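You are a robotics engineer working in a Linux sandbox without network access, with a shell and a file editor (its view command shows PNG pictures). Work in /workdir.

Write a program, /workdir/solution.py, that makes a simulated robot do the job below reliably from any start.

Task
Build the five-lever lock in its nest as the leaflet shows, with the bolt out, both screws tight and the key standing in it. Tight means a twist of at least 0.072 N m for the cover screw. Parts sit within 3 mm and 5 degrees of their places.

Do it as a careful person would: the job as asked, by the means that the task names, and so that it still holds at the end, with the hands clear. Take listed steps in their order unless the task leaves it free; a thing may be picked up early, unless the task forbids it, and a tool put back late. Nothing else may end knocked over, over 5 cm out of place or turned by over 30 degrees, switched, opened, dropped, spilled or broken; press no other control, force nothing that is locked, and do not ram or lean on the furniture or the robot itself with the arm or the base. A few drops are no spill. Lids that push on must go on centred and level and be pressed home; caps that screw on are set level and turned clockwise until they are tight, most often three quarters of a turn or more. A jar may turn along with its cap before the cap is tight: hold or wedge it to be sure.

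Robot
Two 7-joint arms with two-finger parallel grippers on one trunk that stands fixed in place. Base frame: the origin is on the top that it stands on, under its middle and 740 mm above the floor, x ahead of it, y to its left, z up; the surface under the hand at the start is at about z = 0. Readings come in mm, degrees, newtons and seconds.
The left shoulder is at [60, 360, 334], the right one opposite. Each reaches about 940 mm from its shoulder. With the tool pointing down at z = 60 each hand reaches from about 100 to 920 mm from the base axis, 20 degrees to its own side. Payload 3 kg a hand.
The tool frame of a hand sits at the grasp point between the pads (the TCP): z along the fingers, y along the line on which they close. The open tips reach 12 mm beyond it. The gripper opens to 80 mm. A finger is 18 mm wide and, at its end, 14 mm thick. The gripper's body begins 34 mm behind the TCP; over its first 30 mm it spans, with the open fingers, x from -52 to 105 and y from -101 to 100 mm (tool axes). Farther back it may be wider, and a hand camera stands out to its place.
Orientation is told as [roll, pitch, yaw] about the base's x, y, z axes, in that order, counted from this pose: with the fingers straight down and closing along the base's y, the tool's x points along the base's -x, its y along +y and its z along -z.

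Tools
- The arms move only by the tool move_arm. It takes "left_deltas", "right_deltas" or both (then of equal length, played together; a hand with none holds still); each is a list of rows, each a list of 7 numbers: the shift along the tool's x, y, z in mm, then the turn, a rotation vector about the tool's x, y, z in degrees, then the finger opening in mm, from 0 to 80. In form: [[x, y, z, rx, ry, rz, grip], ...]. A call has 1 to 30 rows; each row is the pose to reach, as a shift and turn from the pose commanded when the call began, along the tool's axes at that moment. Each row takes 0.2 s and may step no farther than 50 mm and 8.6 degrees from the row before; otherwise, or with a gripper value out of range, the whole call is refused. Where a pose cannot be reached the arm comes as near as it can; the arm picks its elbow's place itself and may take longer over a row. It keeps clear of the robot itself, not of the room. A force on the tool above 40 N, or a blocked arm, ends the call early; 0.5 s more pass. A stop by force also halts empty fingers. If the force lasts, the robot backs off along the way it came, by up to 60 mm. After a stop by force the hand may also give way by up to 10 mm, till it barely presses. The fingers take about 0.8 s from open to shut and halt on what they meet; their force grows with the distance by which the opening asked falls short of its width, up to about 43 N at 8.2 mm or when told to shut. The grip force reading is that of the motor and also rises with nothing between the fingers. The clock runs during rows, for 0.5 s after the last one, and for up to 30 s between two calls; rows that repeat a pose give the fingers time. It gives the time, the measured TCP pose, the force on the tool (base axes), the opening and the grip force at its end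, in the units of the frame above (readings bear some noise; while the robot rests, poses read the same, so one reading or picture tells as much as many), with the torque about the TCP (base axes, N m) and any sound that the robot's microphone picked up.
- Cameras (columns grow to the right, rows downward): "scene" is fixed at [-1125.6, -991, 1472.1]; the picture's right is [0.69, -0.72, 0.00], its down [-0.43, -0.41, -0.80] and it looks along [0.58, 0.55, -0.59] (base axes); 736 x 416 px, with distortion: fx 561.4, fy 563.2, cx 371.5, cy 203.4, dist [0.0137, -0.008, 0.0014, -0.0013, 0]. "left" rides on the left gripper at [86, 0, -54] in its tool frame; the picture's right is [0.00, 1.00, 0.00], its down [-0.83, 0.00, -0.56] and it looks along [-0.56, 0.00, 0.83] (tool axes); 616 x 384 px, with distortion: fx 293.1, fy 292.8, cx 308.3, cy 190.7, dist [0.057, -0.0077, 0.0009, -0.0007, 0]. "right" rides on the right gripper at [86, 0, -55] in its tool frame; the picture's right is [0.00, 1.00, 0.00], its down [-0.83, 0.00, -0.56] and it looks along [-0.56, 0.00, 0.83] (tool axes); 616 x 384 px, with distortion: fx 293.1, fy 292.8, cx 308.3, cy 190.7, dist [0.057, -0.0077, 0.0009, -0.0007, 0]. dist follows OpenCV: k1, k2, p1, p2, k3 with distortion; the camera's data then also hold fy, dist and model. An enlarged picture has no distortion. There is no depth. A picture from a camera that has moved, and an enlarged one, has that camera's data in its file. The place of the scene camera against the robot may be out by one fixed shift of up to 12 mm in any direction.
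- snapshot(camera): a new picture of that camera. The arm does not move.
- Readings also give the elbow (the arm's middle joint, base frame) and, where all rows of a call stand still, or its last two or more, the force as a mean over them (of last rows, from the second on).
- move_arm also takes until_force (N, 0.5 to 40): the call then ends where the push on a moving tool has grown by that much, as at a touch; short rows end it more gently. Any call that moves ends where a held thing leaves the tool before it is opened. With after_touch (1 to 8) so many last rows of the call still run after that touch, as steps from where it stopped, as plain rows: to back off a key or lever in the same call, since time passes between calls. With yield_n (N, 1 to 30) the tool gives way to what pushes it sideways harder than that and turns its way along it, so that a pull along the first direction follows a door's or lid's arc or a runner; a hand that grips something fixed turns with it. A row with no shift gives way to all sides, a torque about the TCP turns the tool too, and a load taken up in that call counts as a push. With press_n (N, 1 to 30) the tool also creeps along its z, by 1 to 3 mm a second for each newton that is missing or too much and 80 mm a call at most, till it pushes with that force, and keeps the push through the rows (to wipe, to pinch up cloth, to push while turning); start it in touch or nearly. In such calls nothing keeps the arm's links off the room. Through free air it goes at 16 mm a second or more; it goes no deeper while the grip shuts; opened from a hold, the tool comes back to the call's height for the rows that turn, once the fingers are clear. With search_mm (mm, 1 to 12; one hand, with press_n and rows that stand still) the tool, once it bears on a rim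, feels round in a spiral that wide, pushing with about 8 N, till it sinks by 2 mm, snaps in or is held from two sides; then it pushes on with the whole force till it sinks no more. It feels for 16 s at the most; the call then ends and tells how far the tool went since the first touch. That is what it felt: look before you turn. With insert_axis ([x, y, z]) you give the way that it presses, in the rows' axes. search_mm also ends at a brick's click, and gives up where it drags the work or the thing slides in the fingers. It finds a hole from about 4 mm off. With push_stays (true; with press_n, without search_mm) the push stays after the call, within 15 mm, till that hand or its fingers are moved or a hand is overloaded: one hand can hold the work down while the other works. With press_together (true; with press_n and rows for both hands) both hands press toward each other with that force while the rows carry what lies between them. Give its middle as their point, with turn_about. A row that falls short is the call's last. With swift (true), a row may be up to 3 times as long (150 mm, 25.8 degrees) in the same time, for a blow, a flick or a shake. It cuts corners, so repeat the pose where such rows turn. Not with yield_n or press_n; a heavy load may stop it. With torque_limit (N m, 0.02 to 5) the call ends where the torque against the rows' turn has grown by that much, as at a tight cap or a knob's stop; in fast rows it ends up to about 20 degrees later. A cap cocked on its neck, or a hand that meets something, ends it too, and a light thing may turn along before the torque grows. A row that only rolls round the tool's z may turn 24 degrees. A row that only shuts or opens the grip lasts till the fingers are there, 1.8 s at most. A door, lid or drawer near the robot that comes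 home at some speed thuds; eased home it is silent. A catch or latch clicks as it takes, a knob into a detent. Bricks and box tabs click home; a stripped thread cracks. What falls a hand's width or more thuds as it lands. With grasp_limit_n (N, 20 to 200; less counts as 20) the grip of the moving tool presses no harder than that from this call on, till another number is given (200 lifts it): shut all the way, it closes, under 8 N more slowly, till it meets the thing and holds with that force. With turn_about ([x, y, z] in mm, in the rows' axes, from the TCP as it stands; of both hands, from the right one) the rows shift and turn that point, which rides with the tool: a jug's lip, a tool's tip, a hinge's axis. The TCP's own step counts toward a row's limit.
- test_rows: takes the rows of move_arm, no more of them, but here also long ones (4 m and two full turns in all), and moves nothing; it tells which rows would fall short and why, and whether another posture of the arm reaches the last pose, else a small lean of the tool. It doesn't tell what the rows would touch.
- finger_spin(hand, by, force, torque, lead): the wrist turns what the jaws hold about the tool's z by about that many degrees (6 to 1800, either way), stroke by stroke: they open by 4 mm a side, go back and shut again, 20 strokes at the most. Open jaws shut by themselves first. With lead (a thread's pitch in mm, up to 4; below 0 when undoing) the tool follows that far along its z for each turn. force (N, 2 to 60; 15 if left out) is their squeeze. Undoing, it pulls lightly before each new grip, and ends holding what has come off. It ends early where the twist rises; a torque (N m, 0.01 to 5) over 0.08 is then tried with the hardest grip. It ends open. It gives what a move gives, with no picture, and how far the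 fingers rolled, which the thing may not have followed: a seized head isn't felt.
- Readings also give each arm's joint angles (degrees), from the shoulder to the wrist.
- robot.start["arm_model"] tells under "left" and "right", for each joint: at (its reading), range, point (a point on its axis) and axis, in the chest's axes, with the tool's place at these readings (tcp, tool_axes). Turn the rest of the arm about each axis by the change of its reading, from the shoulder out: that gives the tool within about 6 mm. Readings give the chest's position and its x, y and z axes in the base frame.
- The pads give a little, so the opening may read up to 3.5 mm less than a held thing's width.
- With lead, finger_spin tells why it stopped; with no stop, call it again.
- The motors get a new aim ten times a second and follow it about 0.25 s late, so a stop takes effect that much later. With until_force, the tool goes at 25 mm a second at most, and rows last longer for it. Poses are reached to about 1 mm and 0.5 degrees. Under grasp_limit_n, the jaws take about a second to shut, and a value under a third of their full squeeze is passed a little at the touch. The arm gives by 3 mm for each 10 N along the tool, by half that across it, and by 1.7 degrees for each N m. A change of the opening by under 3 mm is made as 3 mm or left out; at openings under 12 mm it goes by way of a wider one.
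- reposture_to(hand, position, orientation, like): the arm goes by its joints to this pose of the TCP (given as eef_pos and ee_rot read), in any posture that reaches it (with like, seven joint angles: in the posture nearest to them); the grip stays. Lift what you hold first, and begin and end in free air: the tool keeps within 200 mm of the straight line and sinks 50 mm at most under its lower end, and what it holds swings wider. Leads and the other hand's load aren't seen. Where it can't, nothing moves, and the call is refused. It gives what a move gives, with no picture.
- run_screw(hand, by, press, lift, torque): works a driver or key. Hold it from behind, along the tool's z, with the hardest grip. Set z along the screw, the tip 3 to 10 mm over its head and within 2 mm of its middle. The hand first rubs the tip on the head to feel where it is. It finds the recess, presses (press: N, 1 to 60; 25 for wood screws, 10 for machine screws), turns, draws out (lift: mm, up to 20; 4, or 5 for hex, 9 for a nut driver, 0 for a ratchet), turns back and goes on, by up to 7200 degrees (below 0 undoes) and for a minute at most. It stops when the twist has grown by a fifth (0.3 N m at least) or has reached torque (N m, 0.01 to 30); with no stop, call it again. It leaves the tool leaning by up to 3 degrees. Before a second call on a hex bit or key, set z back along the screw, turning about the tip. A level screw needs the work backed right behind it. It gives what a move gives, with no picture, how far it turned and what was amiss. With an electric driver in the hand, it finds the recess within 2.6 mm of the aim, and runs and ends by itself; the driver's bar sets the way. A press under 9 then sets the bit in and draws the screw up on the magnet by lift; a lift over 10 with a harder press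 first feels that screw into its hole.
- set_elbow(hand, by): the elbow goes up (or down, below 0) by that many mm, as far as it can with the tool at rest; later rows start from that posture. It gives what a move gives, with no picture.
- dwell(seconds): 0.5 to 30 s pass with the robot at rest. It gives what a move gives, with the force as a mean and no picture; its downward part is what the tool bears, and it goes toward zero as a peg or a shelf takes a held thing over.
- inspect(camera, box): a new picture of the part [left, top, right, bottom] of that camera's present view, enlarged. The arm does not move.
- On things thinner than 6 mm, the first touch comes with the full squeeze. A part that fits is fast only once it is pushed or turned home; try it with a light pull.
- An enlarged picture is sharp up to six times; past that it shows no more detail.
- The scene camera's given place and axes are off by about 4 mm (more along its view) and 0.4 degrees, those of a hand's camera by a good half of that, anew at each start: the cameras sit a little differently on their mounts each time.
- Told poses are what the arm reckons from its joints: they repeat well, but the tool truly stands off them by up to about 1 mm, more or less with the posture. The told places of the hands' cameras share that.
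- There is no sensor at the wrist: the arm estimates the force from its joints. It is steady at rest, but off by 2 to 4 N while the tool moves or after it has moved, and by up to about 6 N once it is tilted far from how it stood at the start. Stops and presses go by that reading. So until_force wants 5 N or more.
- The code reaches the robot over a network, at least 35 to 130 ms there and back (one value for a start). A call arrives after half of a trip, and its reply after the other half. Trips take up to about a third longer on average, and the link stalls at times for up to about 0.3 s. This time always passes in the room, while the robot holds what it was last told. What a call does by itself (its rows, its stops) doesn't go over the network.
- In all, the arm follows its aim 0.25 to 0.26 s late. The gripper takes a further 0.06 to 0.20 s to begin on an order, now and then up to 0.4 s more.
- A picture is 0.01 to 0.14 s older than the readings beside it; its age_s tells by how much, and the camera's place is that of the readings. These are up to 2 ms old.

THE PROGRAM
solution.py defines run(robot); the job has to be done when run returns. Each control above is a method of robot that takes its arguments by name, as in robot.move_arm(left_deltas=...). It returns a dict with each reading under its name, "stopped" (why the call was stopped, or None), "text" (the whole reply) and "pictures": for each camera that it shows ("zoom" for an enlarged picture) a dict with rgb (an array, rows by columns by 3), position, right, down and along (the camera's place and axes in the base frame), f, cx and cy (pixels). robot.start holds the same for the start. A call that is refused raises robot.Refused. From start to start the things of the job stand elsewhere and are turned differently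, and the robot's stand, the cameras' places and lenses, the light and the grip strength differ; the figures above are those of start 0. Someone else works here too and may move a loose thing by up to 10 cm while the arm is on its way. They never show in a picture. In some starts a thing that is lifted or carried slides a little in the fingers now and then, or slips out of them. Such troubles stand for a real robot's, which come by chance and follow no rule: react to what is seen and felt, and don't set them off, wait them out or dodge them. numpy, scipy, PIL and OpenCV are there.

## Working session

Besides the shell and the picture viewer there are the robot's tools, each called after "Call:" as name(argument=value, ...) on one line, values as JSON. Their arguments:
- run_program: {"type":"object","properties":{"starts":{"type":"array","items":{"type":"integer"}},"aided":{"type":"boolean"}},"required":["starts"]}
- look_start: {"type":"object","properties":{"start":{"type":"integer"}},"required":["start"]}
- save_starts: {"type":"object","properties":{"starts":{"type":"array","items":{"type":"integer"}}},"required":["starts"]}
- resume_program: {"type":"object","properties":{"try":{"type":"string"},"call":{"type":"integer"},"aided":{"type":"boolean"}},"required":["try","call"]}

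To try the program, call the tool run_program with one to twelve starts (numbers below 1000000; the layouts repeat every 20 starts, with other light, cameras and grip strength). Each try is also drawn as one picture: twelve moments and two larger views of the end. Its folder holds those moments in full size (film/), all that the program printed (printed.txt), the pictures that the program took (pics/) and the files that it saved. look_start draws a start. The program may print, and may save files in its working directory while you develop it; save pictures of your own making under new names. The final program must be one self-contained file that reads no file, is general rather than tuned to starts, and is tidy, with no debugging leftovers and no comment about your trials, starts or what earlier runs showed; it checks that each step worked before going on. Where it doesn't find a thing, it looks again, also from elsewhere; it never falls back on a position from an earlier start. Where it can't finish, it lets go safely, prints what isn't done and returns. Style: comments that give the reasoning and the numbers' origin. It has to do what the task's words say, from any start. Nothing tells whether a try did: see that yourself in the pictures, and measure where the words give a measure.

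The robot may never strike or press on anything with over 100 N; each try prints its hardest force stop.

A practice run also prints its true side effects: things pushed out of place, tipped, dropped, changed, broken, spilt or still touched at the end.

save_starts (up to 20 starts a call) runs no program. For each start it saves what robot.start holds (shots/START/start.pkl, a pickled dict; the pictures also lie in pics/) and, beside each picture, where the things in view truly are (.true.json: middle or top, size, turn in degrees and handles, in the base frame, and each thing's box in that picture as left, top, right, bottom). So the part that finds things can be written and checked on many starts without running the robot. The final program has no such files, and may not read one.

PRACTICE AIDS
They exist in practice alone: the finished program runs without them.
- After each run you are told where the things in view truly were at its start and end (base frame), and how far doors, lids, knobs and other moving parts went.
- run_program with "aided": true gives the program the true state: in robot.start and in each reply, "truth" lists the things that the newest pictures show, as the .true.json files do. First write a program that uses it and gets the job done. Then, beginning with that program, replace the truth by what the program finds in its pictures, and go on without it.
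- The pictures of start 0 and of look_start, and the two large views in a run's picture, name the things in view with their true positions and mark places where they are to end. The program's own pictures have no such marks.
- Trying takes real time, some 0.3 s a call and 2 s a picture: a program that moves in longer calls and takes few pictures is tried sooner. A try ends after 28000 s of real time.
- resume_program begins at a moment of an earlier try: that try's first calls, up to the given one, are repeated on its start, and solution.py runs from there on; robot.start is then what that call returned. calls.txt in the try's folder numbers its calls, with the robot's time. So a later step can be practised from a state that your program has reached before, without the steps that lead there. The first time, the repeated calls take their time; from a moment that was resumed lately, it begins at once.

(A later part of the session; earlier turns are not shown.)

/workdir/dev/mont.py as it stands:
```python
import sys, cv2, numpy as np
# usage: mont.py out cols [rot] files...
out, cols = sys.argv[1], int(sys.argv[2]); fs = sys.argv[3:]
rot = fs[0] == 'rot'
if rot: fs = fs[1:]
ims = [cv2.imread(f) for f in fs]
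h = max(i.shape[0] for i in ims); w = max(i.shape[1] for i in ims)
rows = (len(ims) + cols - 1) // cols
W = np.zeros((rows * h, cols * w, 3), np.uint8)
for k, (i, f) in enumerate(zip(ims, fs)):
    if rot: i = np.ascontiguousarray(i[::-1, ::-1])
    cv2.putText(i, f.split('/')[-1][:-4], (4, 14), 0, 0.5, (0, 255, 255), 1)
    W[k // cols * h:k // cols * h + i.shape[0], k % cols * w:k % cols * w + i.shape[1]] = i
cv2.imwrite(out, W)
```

```bash
cd /workdir; cat src/60_find.py
```

```text
# ----------------------------------------------------------------------------------------------
# The workplace: getting about and finding things
# ----------------------------------------------------------------------------------------------

LYING = (3, 3, 0.7, 0.25, 0.25, 5)  # the arm's own error leaves the bench's height and tilt a little open
ANYHOW = (3, 3, 4, 8, 8, 5)
SEEN = 0.5  # true fits show 0.6 to 0.95 of the expected edges, false ones under 0.45
CERTAIN = 1.4  # a merit (0 to 2) that false fits hardly reach even in a wide search


class Workplace:
    def __init__(self, robot):
        self.hands = self.left, self.right = Hand(robot, 'left'), Hand(robot, 'right')
        self.leaflet, self.carton = Thing('leaflet', LEAFLET, 8), Thing('carton', CARTON, 4)
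        self.nest, self.case = Thing('nest', NEST), Thing('case', CASE, 2.5)
        self.rack, self.block = Thing('rack', RACK), Thing('key block', BLOCK, 2.5)
        self.driver = Thing('screwdriver', DRIVER, rests=[shift(z=6) @ turn(ry=87)])
        self.bolt, self.levers, self.curtain, self.cover, self.screws, self.key = lock_parts()
        self.parts = [self.bolt, *self.levers, self.curtain, self.cover, *self.screws, self.key]
        self.feet = [Thing('arm', ARM_FOOT, pose=shift(*hand.shoulder[:2]) @ shift(-10)) for hand in self.hands]
        self.tall = [self.leaflet, self.carton, Thing('mast', MAST, pose=np.eye(4)), *self.feet]
        self.room = Room([*self.tall, self.nest, self.case, self.rack, self.block, self.driver, *self.parts])
        self.done = set()  # the parts that are in the lock
        self.sightings = []  # all poses at which the case has been seen

    # -- getting about

    def way(self, hand, A, B, opening):
        """Poses from A up, across as low as is clear, and down to B; None if there is no way.

        A load travels low, so that it comes to no harm if it slips.
        """
        low, wanted = (min(A[2, 3], B[2, 3]), 10) if hand.part else (70, 25)

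        def wall_room(sag):
            return min(35, *(self.room.to_walls(hand.body(T, opening)) for T in hand.arc_way(A, B, low, 60, sag))) - sag / 3

        sag = max(range(0, 201, 25), key=wall_room)
        for room, top in ((wanted, low + 160), (3, 450)):
            for height in np.arange(low, top, 12):
                across = hand.arc_way(A, B, height, 20, sag)
                if all(self.room.clearance(hand.body(T, opening), hand.part) >= room for T in across):
                    return hand.arc_way(A, B, height, 25 if hand.part else 40, sag)
        return None

    def elbow_room(self, hand, joints):
        return Room((self.leaflet, self.carton), self.room.corner).clearance(hand.links(joints))

    def awkwardness(self, hand, joints):
        """0 with the elbow straight above the arm and the links clear of everything; 1 is uneasy."""
        _, shoulder, _, elbow, wrist, _, _ = hand.arm.place(joints)[1]
        across = np.cross(wrist - shoulder, Z)
        aside = (elbow - shoulder) @ across / np.linalg.norm(across)
        spare = np.minimum(joints - hand.arm.limits[:, 0], hand.arm.limits[:, 1] - joints)
        return (aside / 110) ** 2 + np.maximum(0, 5 - spare).sum() / 5 + max(0, 20 - self.elbow_room(hand, joints)) / 7

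    def easiest(self, hand, joints, poses):
        """The joints' track through these poses and its awkwardness, after a change of posture at the first if that pays."""
        def tried(start, effort):
            track = hand.arm.follow(start, poses)
            return max(self.awkwardness(hand, q) for q in track[::-2]) + (track[-1][2] / 70) ** 2 + effort, track

        options = [tried(joints, 0)]
        for third in (0, -25, 25, -50, 50):
            if min(cost for cost, _ in options) > (1.2 if hand.part else 0.6):
                start = hand.arm.swivelled(joints, third)
                # On the way there the tool strays by about 10 mm for 40 degrees of joint 3.
                strays = [hand.arm.place(q)[0] for q in np.linspace(joints, start, 5)]
                room = min(self.room.clearance(hand.body(T, hand.opening), hand.part) for T in strays[1:4])
                if apart(strays[-1], strays[0])[0] < 1 and room > 5:
                    options.append(tried(start, 0.3))
        return min(options, key=lambda option: option[0])

    def limber(self, hand, poses):
        """Give the arm, in free air, the posture from which it gets through these poses most easily.

        Returns whether it is at ease then.
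        """
        cost, track = self.easiest(hand, hand.joints, [hand.aim, *poses])
        if track[0] is not hand.joints:
            q = hand.joints  #DEV
            hand.reposture(track[0], hand.aim)
            log('   limber', hand.side, '%.1f' % cost, q.round(), hand.joints.round(), 'REFUSED' if abs(hand.joints - track[0]).max() > 12 else '')  #DEV
        elif cost > 1.5: log('   awkward', hand.side, '%.1f' % cost, hand.joints.round())  #DEV
        return cost < 1.5 and abs(hand.joints - track[0]).max() < 12

    def travel(self, hand, target, opening=None):
        """Bring the tool to the target by a clear way, mending the arm's posture as it drifts."""
        opening = hand.opening if opening is None else opening
        across = self.way(hand, hand.aim, target, max(opening, hand.opening))
        if across is None:
            raise Trouble('there is no clear way for the %s hand' % hand.side)
        pace = 25 if hand.part else 45
        up = steps(hand.aim, across[0], pace) + [across[0]]  # a repeated row keeps the arm from cutting the corner
        poses = up + [T for A, B in zip(across, across[1:]) for T in steps(A, B, 48, 8.4)]
        poses += [across[-1]] + steps(across[-1], target, pace)
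        openings = [hand.opening] * len(up) + [opening] * (len(poses) - len(up))
        while poses:
            n = 8 if self.limber(hand, poses) else 4  # a few rows at a time: the controller also swerves from the other arm
            track = hand.arm.follow(hand.joints, [hand.aim, *poses[:n]])
            room = [self.elbow_room(hand, joints) for joints in track]
            if min(room) < min(0, room[0] - 2):  # nothing would stop a forearm that hits a wall
                raise Trouble('there is no room for the %s elbow' % hand.side)
            if not hand.play(poses[:n], openings[:n]):
                raise Trouble('the %s arm was stopped on its way' % hand.side)
            if abs(track[-1] - hand.joints).max() > 12: log('   foretold', track[-1].round(), hand.joints.round())  #DEV
            poses, openings = poses[n:], openings[n:]

    def unwind(self, hand):
        """Bring an arm that can't rise at ease, as when its wrist has flipped over, back to its usual posture."""
        usual = np.array([-hand.sign * hand.polar(hand.aim)[0], -20, 0, 140, 0, 60, -45])
        goal = hand.arm.place(usual)[0]
        if self.easiest(hand, hand.joints, [hand.aim, *hand.arc_way(hand.aim, goal, goal[2, 3], 40)])[0] < 2.5:
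            return
        for dz in range(0, 151, 30):
            swing = np.linspace(hand.arm.follow(hand.joints, [hand.aim, raised(hand.aim, dz)])[-1], usual, 16)
            if all(self.room.clearance(hand.body(hand.arm.place(q)[0], hand.opening)) > 22 and self.elbow_room(hand, q) > 0 for q in swing):
                q = hand.joints  #DEV
                hand.rise(dz, 30)
                hand.reposture(usual, goal)
                log('   unwind', hand.side, dz, q.round(), hand.joints.round())  #DEV
                return

    def park(self, hand):
        """The left hand waits high up, since a wall stands at its side; the right one swings outward."""
        home = tool_pose((370, 400, 480)) if hand is self.left else tool_pose((340, -830, 430), yaw=-55)
        if apart(hand.aim, home)[0] > 20:
            self.travel(hand, home, 80)

    def alone(self, hand):
        self.park(self.right if hand is self.left else self.left)

    def crowding(self, hand, T):
        """0 away from the robot itself.

        The controller keeps a wrist about 250 mm from the other arm's shoulder, and the middles of the
        camera and of the hand's two ends 136 mm from the axis of an arm's foot.
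        """
        other = self.right if hand is self.left else self.left
        bulges = apply(T, [(86, 0, -72), (0, -78, -60), (0, 78, -60)])
        if any(np.hypot(*(bulges - foot.pose[:3, 3])[:, :2].T).min() < 138 for foot in self.feet):
            return math.inf
        return max(0, 260 - np.linalg.norm(apply(T, (0, 0, -207)) - other.shoulder)) / 10

    def reaches(self, hand, targets, opening):
        """Whether the empty hand gets to the first of these poses and on through the others."""
        across = self.way(hand, hand.aim, targets[0], max(opening, hand.opening))
        if across is None:
            return False
        cost, track = self.easiest(hand, hand.joints, [hand.aim, *across, targets[0]])
        if cost > 2.5 + self.awkwardness(hand, hand.joints) or self.easiest(hand, track[-1], targets)[0] > 2.5:
            log('   uneasy', hand.side, '%.1f' % cost, track[-1].round())  #DEV
            return False
        self.alone(hand)
        return hand.can_follow(across[::3] + across[-1:] + list(targets))

    def vantage(self, place, distance):
        """Bring a camera over this place, with room for a step aside; return its hand."""
        options = []
        for hand, pitch, yaw, more in itertools.product(self.hands, (25, 5), (0, 45, -45, 90, -90), (0, 90)):
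            T = tool_pose((0, 0, 0), pitch=pitch, yaw=yaw)
            # The middle of what the fingers leave free lies 25 degrees from the tool's z.
            T[:3, 3] = place - apply(T, hand.mount[:3, 3] + (distance + more) * turn(ry=-25)[:3, 2])
            cost = hand.strain(T) + (25 - pitch) / 15 + abs(yaw) / 60 + more / 40 + apart(hand.aim, T)[0] / 200
            options.append((cost, hand, T))
        for cost, hand, T in sorted(options, key=lambda option: option[0]):
            poses = [T, T @ shift(y=70)]
            if cost < math.inf and all(self.room.clearance(hand.body(P, 80)) > 15 for P in poses) and self.reaches(hand, poses, 80):
                with contextlib.suppress(Trouble):
                    self.travel(hand, T, 80)
                    return hand
        return None

    # -- finding

    @staticmethod
    def peaks(thing, sight, rests, mask, keep):
        """The best (score, pose) of a thing in the area (x0, x1, y0, y1) of a view, at any heading."""
        shape, cell, (view, (x0, x1, y0, y1)), peaks = thing.shape, thing.cell, sight, []
        nx, ny = (math.ceil(side / min(220 * cell, 320)) for side in (x1 - x0, y1 - y0))
        dx, dy = (x1 - x0) / nx, (y1 - y0) / ny
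        for i, j, rest in itertools.product(range(nx), range(ny), rests):
            T = shift(*(np.array([x0 + (i + 0.5) * dx, y0 + (j + 0.5) * dy]) - apply(rest, shape.ball[0])[:2])) @ rest
            peaks += scan(view, shape, spun(shape, T, cell), max(dx, dy) / 2 + 5, cell, keep, mask)
        return sorted(peaks, key=lambda peak: -peak[0])

    def sweep(self, thing, sights, screens, rests=None, keep=3):
        """Search whole areas of views for a thing that lies as usual; return fits, the best first."""
        shape, cell, fits = thing.shape, thing.cell, []
        peaks = [(*peak, sight[0]) for sight in sights
                 for peak in self.peaks(thing, sight, rests or thing.rests[:1], sight[0].unexplained(screens), keep)]
        for score, T, view in sorted(peaks, key=lambda peak: -peak[0])[:keep]:
            fine = max(cell / 2.5, 0.8)
            T = scan(view, shape, spun(shape, T, fine, math.degrees(2.5 * cell / shape.ball[1])), 3 * cell, fine, 1)[0][1]
            fit = refine([view], shape, T, (cell, cell, 0.1, 0.1, 0.1, 2), np.multiply((2, 1.2, 0.8, 0.5), max(fine, 1)), screens)
            fit.merit = score + fit.quality
            if thing.matches(view, fit.pose):
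                fits.append(fit)
        return sorted(fits, key=lambda fit: -fit.merit)

    @staticmethod
    def near(view, thing, guesses, reach, spread, sweep, screens, keep=6):
        """Fit the thing within reach mm of the guessed poses, turned by up to sweep degrees."""
        shape, cell = thing.shape, max(thing.cell / 2.5, 1 / view.scale(guesses[0][:3, 3]))
        starts = guesses[:1]
        for group in filter(None, (guesses[:2], guesses[2:])):  # the likeliest two must not be crowded out
            peaks = scan(view, shape, [U for T in group for U in spun(shape, T, cell, sweep)], reach, cell, keep)
            starts += [T for score, T in peaks if score > 0.7 * peaks[0][0]]
        fits = [thing.fit([view], T, spread, screens) for T in starts]
        return best(fit for fit in fits if thing.matches(view, fit.pose))

    def closer(self, hand, thing, guesses, reach, spread=LYING, sweep=8, screens=None):
        """Take an enlarged picture and fit the thing near the guessed poses."""
        view = hand.look(np.concatenate([apply(T, thing.shape.points[::5]) for T in guesses]), reach)
        screens = self.room.screens(thing) if screens is None else screens
        fit = self.near(view, thing, guesses, reach, spread, sweep, screens)
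        keep(view, thing.name, fit, screens)  #DEV
        return fit

    def stereo(self, hand, part, first, doubt=12):
        """Add a view from the hand's new place to the first fit, whose height may be off by doubt mm.

        Returns None if the part isn't there.
        """
        shape, middle = part.shape, part.shape.ball[0]
        ray = apply(first.pose, middle) - first.views[0].eye[:3, 3]
        guesses = [shift(*(ray * dz / ray[2])) @ first.pose for dz in sorted(np.arange(-doubt, doubt + 0.1, 0.75), key=abs)]
        view = hand.look(np.concatenate([apply(T, shape.points) for T in guesses[-2:]]), 6)
        views, screens = first.views + [view], self.room.screens(part)
        T = part.tidied(max(guesses, key=lambda T: part.likeness(view, T)))
        about = frame(apply(T, middle))
        fit = part.fit(views, T, ANYHOW, screens)
        # Small tilts are measured poorly, and a part lies flat more likely than not.
        up = max((rest[2, :3] for rest in part.rests), key=lambda up: up @ T[2, :3])
        flat = about @ frame(axes=Rotation.align_vectors([Z], [T[:3, :3] @ up])[0].as_matrix()) @ inv(about) @ T
        flat = part.fit(views, flat, (2, 2, 2, 0.25, 0.25, 4), screens)
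        fit = flat if flat.quality > fit.quality - 0.04 else fit
        keep(view, part.name + ' stereo', fit, screens, 'flat' if fit is flat else 'TILTED (flat %.2f)' % flat.quality)  #DEV
        if fit.quality < SEEN or self.is_other(part, fit.pose, 6):
            return None
        # Two views tell the height to 0.9 mm, what it lies on to 0.6 mm; and nothing is sunk into what it lies on.
        gap, ray = self.room.gap_under(part, fit.pose), apply(fit.pose, middle) - view.eye[:3, 3]
        error = min(0, apply(fit.pose, shape.points)[:, 2].min() + 0.8)
        if fit is flat and -8 < gap < 2.5:
            error = min(0.65 * gap, gap + 0.9)
        fit.pose = part.tidied(shift(*(-error * ray / ray[2])) @ fit.pose)
        return fit

    def beneath(self, part):
        """The levers that this lever lies on."""
        points = apply(part.pose, part.shape.points[::5]) - 2 * Z
        return [other for other in self.levers if part in self.levers and other is not part and other.pose is not None
                and other.shape.distance(apply(inv(other.pose), points)).min() < 1]

    def accept(self, part, fit):
        """Note where a part is, and with the same pictures also the loose levers under it."""
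        part.pose, part.sure = fit.pose, True
        for other in set(self.beneath(part)) - self.done:
            screens = self.room.screens(other)
            mask = fit.views[-1].between_edges([(part.shape, part.pose)])
            peaks = scan(fit.views[-1], other.shape, spun(other.shape, other.pose, 0.6, 15), 12, 0.6, 5, mask)
            under = best(other.fit(fit.views, T, (2, 2, 0.5, 0.2, 0.2, 3), screens) for T in [other.pose] + [T for _, T in peaks])
            keep(fit.views[-1], other.name + ' under', under, screens, 'change %s' % to_six(inv(other.pose) @ under.pose))  #DEV
            if under.quality > SEEN:
                other.pose = under.pose

    def in_lock(self, T):
        return np.linalg.norm((T - self.case.pose)[:2, 3]) < 62

    def case_view(self, hand):
        view = hand.look(apply(self.case.pose, self.case.shape.points), 4)
        view.screens += [(hand.part.shape, view.tool @ hand.held)] if hand.part else []
        return view

    def refit_case(self, hand, *earlier):
        """Measure the case in the posture at hand, since the arm's error differs by up to 2 mm; return the change.

        The fit starts from the middle of all sightings, so that errors don't add up from one to the next.
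        """
        usual = np.median(self.sightings, 0)
        usual = frame(usual[:3, 3]) @ turn(rz=heading(usual))
        shape, views = self.case.shape, [*earlier, self.case_view(hand)]
        screens = self.room.screens(self.case, self.nest, hand.part)
        guesses = [T for view in views for _, T in scan(view, shape, [usual], 3.5, 0.6, 1)] + [usual]
        fit = best(refine(views, shape, T, (1, 1, 0.4, 0.1, 0.1, 0.2), (1.2, 0.8, 0.5, 0.35, 0.3), screens) for T in guesses)
        for view in earlier: keep_all(view, 'case first', [(shape, fit.pose, (0, 255, 0), screens)], screens)  #DEV
        keep(views[-1], 'case', fit, screens, 'change %s' % to_six(inv(self.case.pose) @ fit.pose))  #DEV
        self.sightings.append(fit.pose if fit.quality > SEEN + 0.1 else usual)
        change = self.sightings[-1] @ inv(self.case.pose)
        self.case.pose = self.nest.pose = self.sightings[-1]
        for part in self.done:
            part.pose = change @ part.pose
        return change

    def screw_guesses(self, sight, part):
        """Screws mirror the bench, so from afar they show as small bright spots rather than by their outline."""
        (view, (x0, x1, y0, y1)), guesses = sight, []
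        for strength, (x, y, z) in spots(view, self.room.screens(part)):
            if strength > 0.12 and x0 < x < x1 and y0 < y < y1:  # it may lie on another part
                ray = view.eye[:3, 3] - (x, y, z)
                place = self.room.first_hit((x, y, 0) + 36 * ray / ray[2], (x, y, 0), part)
                guesses.append(shift(*place) @ shift(*-apply(part.rests[0], SCREW.ball[0])[:2]) @ part.rests[0])
                log('  spot %.2f' % strength, place)  #DEV
        return guesses

    def is_other(self, part, T, within):
        """Whether a screw found at T is likely to be the other one, or one of those that fix things to the bench."""
        others = [screw.middle() for screw in self.screws if screw is not part and screw.pose is not None]
        others += [apply(thing.pose, P) for thing in self.room.things if thing.pose is not None for P in thing.shape.fixings]
        return part in self.screws and any(np.hypot(*(P - apply(T, SCREW.ball[0]))[:2]) < within for P in others)

    def survey(self):
        """Look over the whole bench from high up."""
        ahead = []
        for hand in self.hands:
            hand.go(raised(hand.aim, 420 - hand.aim[2, 3]))  # above the leaflet, wherever it stands
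        for hand in self.hands:
            hand.go(tool_pose((380, 280 * hand.sign, 420), pitch=-5))
            ahead.append((hand.picture((0, 0), hand.picture_size), (380, 760, *sorted((-50 * hand.sign, 600 * hand.sign)))))
        for hand, y in zip(self.hands, (110, -220)):  # here each camera sees what the other's fingers hide
            hand.go(tool_pose((365, y, 400), pitch=34))
            if not hand.calibrate():
                hand.go(tool_pose((400, y, 400)))
                hand.calibrate()
                hand.go(tool_pose((365, y, 400), pitch=34))
        for view, _ in ahead:
            view.eye = view.tool @ view.hand.mount
        left, right = self.left.panorama(), self.right.panorama()
        sights = [(left, (20, 600, -55, 560)), (right, (20, 600, -600, -55))]
        crossed = [(right, (20, 600, -55, 250)), (left, (20, 600, -360, -55))]

        def note(thing, *choices, on=None, **options):
            """Search these sets of views in turn; return the hand that saw the thing."""
            for choice in choices:
                fits = self.sweep(thing, choice, self.room.screens(thing, on), **options)
                if fits: log('  survey', thing.name, to_six(fits[0].pose), 'merit %.2f q %.2f' % (fits[0].merit, fits[0].quality))  #DEV
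                if fits and fits[0].merit > 0.85:
                    thing.pose, thing.sure = fits[0].pose, True
                    return fits[0].views[0].hand
            return None

        note(self.leaflet, ahead[:1], ahead[1:], sights)
        note(self.carton, ahead[1:], ahead[:1])
        hand = note(self.nest, sights, crossed)
        fit = hand and self.closer(hand, self.case, [self.nest.pose, self.nest.pose @ turn(rz=180)], 6, sweep=2)
        if not fit or fit.quality < SEEN:
            raise Trouble('the case was not found')
        self.case.pose = self.nest.pose = fit.pose
        self.room.corner = fit.pose @ ROOM_CORNER
        self.sightings.append(fit.pose)
        if note(self.rack, sights, crossed):
            outline = apply(self.rack.pose, RACK.points)
            area = np.c_[outline.min(0), outline.max(0)][:2].ravel()
            for lever in self.levers:
                note(lever, [(left, area)], [(right, area)], on=self.rack, rests=[shift(z=12)], keep=6)
        note(self.cover, sights, crossed)
        hand = note(self.block, sights, crossed)
        if hand:  # the key stands at one end of its block, 3 mm above the bench
            fits = [self.closer(hand, self.key, [self.block.pose @ turn(rz=a) @ shift(25.5, 2, 3)], 6, (2, 2, 1, 2, 2, 3), 5) for a in (0, 180)]
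            if best(fits).quality > SEEN:
                self.key.pose, self.key.sure = best(fits).pose, True
        note(self.driver, sights, ahead)
        note(self.bolt, sights, crossed, ahead)
        note(self.curtain, sights, crossed)
        for choice in (sights, crossed):
            guesses = [(T, sight[0].hand) for sight in choice for T in self.screw_guesses(sight, self.screws[1])]
            for T, hand in sorted(guesses, key=lambda guess: apart(guess[0], self.case.pose)[0]):
                screw = next((screw for screw in self.screws if screw.pose is None), None)
                if screw and not self.is_other(screw, T, 12):
                    fit = self.closer(hand, screw, [T], 9, sweep=180)
                    if fit and fit.quality > SEEN + 0.03:
                        screw.pose, screw.sure = screw.tidied(fit.pose), True
        for view in (left, right): keep_all(view, 'panorama', self.room.screens())  #DEV

    # -- finding a part that is lost

    def variants(self, view, part, T):
        """Poses that look much like T in this view: tilted, and down on the bench or up on the lock."""
        middle = apply(T, part.shape.ball[0])
        ray = middle - view.eye[:3, 3]
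        if part in self.screws:
            poses = [frame(middle) @ turn(ry=a) @ frame(-SCREW.ball[0]) for a in (77, 0, 20, 38, 56, 100, 180)]
        else:
            tilts = [(0, 0)] + [tilt for a, n in ((14, 6), (30, 8), (46, 12)) for tilt in arc(0, 0, a, n=n)]
            poses = [frame(middle) @ turn(*tilt) @ frame(-middle) @ T for tilt in tilts]
        return [shift(*(ray * (z - apply(U, part.shape.points)[:, 2].min()) / ray[2])) @ U for U in poses for z in (4, 26)]

    def pictured(self, part, fit):
        """Whether a fit has a tall thing behind it, such as the leaflet, which shows all the parts."""
        middle, view = apply(fit.pose, part.shape.ball[0]), fit.views[0]
        ray = middle - view.eye[:3, 3]
        return view.screened((middle + ray * (5 - middle[2]) / ray[2])[None], Room(self.tall).screens())[0]

    def ranked(self, part, fits):
        """The fits that are worth a second look, the best first and one for each place.

        A false fit borrows most of its edges from other things, so those count for less; but not
        at the part's own place, where it lines up with them.
        """
        fits = [fit for fit in fits if fit and fit.quality > 0.35 and not self.is_other(part, fit.pose, 5) and not self.pictured(part, fit)]
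        for fit in fits:
            view = fit.views[0]
            u, v = view.project(apply(fit.pose, part.shape.points[view.visible(part.shape, fit.pose)])).round().astype(int).T
            own = view.between_edges(self.room.screens(part))[v, u].sum() / max(len(u), 1)
            near_home = np.linalg.norm(apply(fit.pose - part.resting(self.case.pose), part.shape.ball[0])[:2]) < 8
            fit.credit = fit.merit * (1 if near_home else min(1, 0.3 + own))
        kept = []
        for fit in sorted(fits, key=lambda fit: -fit.credit):
            if all(np.linalg.norm(apply(fit.pose - other.pose, part.shape.ball[0])[:2]) > 5 for other in kept):
                kept.append(fit)
        return kept

    def candidates(self, part, sight, screens):
        """Fits of a part that may lie anyhow, and on anything, in one area of a view."""
        view, (x0, x1, y0, y1) = sight
        small, middle = part in self.screws, part.shape.ball[0]
        guesses = self.screw_guesses(sight, part)[:2] if small else []
        rests = [raised(rest, z) for rest in part.rests for z in (3, 26)]
        mask = view.between_edges(self.room.screens(part)) & view.unexplained(screens)
        for _, T in self.peaks(part, sight, rests, mask, 8):
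            crowd = sum(np.linalg.norm(apply(T - U, middle)[:2]) < 0.4 * part.shape.ball[1] + 3 for U in guesses)
            if crowd < 2 - small and len(guesses) < 6 + 6 * small:
                guesses.append(T)
        guesses.insert(2, part.resting(self.case.pose))
        if part.pose is not None:  # it may have dropped straight down
            guesses.insert(2, raised(part.pose, 4 - apply(part.pose, part.shape.points)[:, 2].min()))
        fits = []
        for T in guesses:
            x, y, _ = apply(T, middle)
            if x0 - 30 < x < x1 + 30 and y0 - 30 < y < y1 + 30 and not self.is_other(part, T, 6):
                poses = self.variants(view, part, T)
                poses = [T, poses[0], poses[-1]] if small else poses
                fits += self.ranked(part, [self.near(view, part, poses, 7, ANYHOW, 180 if small else 12, screens, 3)])
                if fits and fits[-1].credit > CERTAIN + 0.1:
                    break
        return self.ranked(part, fits)

    def look_round(self, part, place, reaches):
        """Search for a part within so many mm of this place; return the best fit from two views, or None."""
        hand = self.vantage(place, 2.3 * max(reaches))
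        if hand is None:
            return None
        # Till two views tell the part's height, there is no knowing what else could hide it.
        tall, fits = Room(self.tall).screens(), []
        for reach in reaches:
            view = hand.look([place], reach + part.shape.ball[1] / 2)
            sight = view, np.repeat(place[:2], 2) + (-reach, reach, -reach, reach)
            keep_round(sight, part, self.room.screens(part))  #DEV
            for fit in self.candidates(part, sight, tall)[:3]:
                poses = [fit.pose, *self.variants(view, part, fit.pose)]
                fits = self.ranked(part, [*fits, self.closer(hand, part, poses, 7, ANYHOW, 180 if part in self.screws else 6, tall)])
                if fits and fits[0].credit > CERTAIN:
                    break
            if fits and fits[0].credit > CERTAIN:
                break
        if fits:
            hand.go(hand.aim @ shift(y=70))
        fits = self.ranked(part, [self.stereo(hand, part, fit, 30) for fit in fits[:3] if fit.credit > 0.7 * fits[0].credit])
        log('  look_round', *['%.2f' % fit.credit for fit in fits])  #DEV
        if fits and self.in_lock(fits[0].pose):
            self.refit_case(hand)
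        return fits[0] if fits else None

    def locate(self, part):
        """Find a part again: near where it was (it may have been moved by 100 mm), else anywhere.

        A doubtful fit is taken only if nothing better shows elsewhere.
        """
        start = self.case.middle() if part.pose is None else part.middle()
        places = [np.array([x, self.case.pose[1, 3] + y, 10.0]) for x in (170, 400) for y in (-400, -150, 100, 350)]
        rounds = [(place, (140,)) for place in sorted(places, key=lambda place: np.linalg.norm(place - start))]
        if part.pose is not None:
            rounds.insert(0, (np.r_[start[:2], 10], (45, 125)))
        fits = []
        for i, (place, reaches) in enumerate(rounds):
            fits = sorted(filter(None, [*fits, self.look_round(part, place, reaches)]), key=lambda fit: -fit.credit)
            if fits and fits[0].credit > CERTAIN - 0.15 - 0.08 * i:
                break
        if not fits:
            part.pose, part.sure = None, False
            raise Trouble('the %s was not found' % part.name)
        self.accept(part, fits[0])
```

```bash
cd /workdir; ls runs/066_start209 | grep -v -E "jpg|pkl"; tail -5 runs/066_start209/log.txt | cut -c1-200; grep -n "bolt" runs/066_start209/printed.txt | cut -c1-250 | head; grep -E "_case q|_bolt" runs/066_start209/log.txt | cut -c1-140 | head -40
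```

```text
092_recess.png
101_recess.png
calls.txt
film
film.png
log.txt
pics
printed.txt
solution.py
 781.7 cpu 111
 784.0    limber right 0.3 [ 40.  46.  38.  90. -33.  94.  -1.] [ 69.  39.   2.  92. -13.  87. -14.] 
 788.4    108_case q 0.86 [303.31 147.28   0.22   0.01   0.02 -90.04] change [-0.97 -0.01  0.08  0.09 -0.01 -0.01]
 788.4    109_bolt q 0.86 [315.78 163.37  11.22   0.02   0.01 -90.15] 
 788.4 >> done: check the bolt
   9.7    001_case q 0.90 [302.26 148.24   0.49   0.11   0.04 -89.96] 
  32.4    008_bolt q 0.91 [  58.54 -203.09   -1.34   -0.37   -0.99 -177.94] 
  33.6    009_bolt_stereo q 0.82 [  58.95 -203.01   -0.19    0.47   -0.22 -177.94] flat
  52.2    011_case q 0.89 [303.4  146.37   0.13  -0.04  -0.13 -90.08] change [ 1.87  1.14 -0.35  0.01 -0.21 -0.12]
  52.2    012_bolt_held q 0.87 [312.43 162.27  37.41   0.03   0.49 -90.19] change [-1.03 -0.2   0.58  0.3  -0.5  -0.04] slid q 0.87 [-1.03 -
  62.5    013_bolt q 0.80 [315.27 159.67  11.     0.59  -0.42 -90.3 ] 
  96.1    017_case q 0.87 [302.46 148.9    0.62   0.03  -0.16 -89.96] change [-2.53 -0.95  0.5   0.06  0.03  0.12]
 125.4    023_case q 0.87 [302.8  148.83   0.75  -0.01  -0.14 -89.94] change [ 0.07  0.34  0.12 -0.04 -0.01  0.01]
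 155.4    029_case q 0.85 [302.98 149.12   0.72   0.03  -0.07 -89.92] change [-0.29  0.18 -0.03 -0.01  0.07  0.02]
 185.4    035_case q 0.85 [302.79 149.08   0.66   0.    -0.11 -89.94] change [ 0.04 -0.19 -0.06  0.   -0.04 -0.02]
 216.6    041_case q 0.78 [302.93 148.99   0.95  -0.01  -0.01 -89.94] change [ 0.09  0.14  0.29 -0.07  0.05 -0.01]
 242.1    047_case q 0.91 [302.47 148.36   0.51   0.16  -0.02 -89.94] change [ 0.63 -0.46 -0.44  0.12  0.1  -0.  ]
 282.8    053_case q 0.88 [302.21 148.2    0.56  -0.01  -0.   -89.8 ] change [ 0.16 -0.26  0.05 -0.12 -0.1   0.14]
 330.7    055_case q 0.62 [305.3  148.07   0.39  -0.04   0.11 -89.9 ] change [ 0.14  3.08 -0.16 -0.08  0.05 -0.1 ]
 344.5    060_case q 0.96 [302.31 148.17   0.11   0.03  -0.02 -89.93] change [-0.1  -2.98 -0.29  0.12 -0.04 -0.03]
 407.4    067_case q 0.68 [303.87 148.5    0.5    0.12   0.18 -90.03] change [-0.33  1.56  0.39 -0.06  0.19 -0.1 ]
 544.2    081_case q 0.70 [303.03 148.26   0.32   0.1   -0.   -89.89] change [ 0.24 -0.84 -0.18  0.1  -0.13  0.14]
 565.2    084_case q 0.75 [303.74 147.07   0.26  -0.1   -0.12 -90.19] change [ 1.19  0.71 -0.05 -0.05 -0.21 -0.3 ]
 614.2    086_case q 0.87 [304.04 146.01   0.12  -0.05  -0.04 -89.94] change [ 1.06  0.3  -0.14 -0.02  0.08  0.25]
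 647.4    088_case q 0.90 [303.69 145.91  -0.06   0.01  -0.01 -90.04] change [ 0.1  -0.35 -0.19  0.02  0.05 -0.1 ]
 654.2    090_case q 0.87 [303.91 145.93   0.06  -0.06  -0.09 -90.02] change [-0.02  0.22  0.12  0.01 -0.09  0.02]
 657.8    093_case q 0.77 [304.21 145.8    0.32  -0.09  -0.29 -89.93] change [ 0.12  0.3   0.26  0.1  -0.15  0.09]
 707.2    095_case q 0.76 [304.2  145.72   0.17  -0.08  -0.27 -89.92] change [ 0.08 -0.02 -0.15 -0.    0.02  0.02]
 740.9    097_case q 0.78 [304.21 145.73   0.22  -0.09  -0.28 -89.89] change [-0.01  0.01  0.05  0.   -0.01  0.02]
 747.6    099_case q 0.82 [304.2  145.89   0.07   0.11  -0.08 -89.94] change [-0.15 -0.   -0.15 -0.    0.26 -0.05]
 771.3    105_case q 0.86 [303.32 146.31   0.14  -0.06   0.11 -90.03] change [-0.42 -0.89  0.07 -0.22  0.01 -0.09]
 788.4    108_case q 0.86 [303.31 147.28   0.22   0.01   0.02 -90.04] change [-0.97 -0.01  0.08  0.09 -0.01 -0.01]
 788.4    109_bolt q 0.86 [315.78 163.37  11.22   0.02   0.01 -90.15] 
```

```bash
cd /workdir; python3 dev/mont.py dev/m2.png 3 $(for s in 208 209 211; do ls runs/066_start$s/*_bolt.jpg | tail -1; done) runs/066_start209/013_bolt.jpg runs/066_start209/017_case.jpg runs/066_start209/053_case.jpg
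```

```text
(no output)
```

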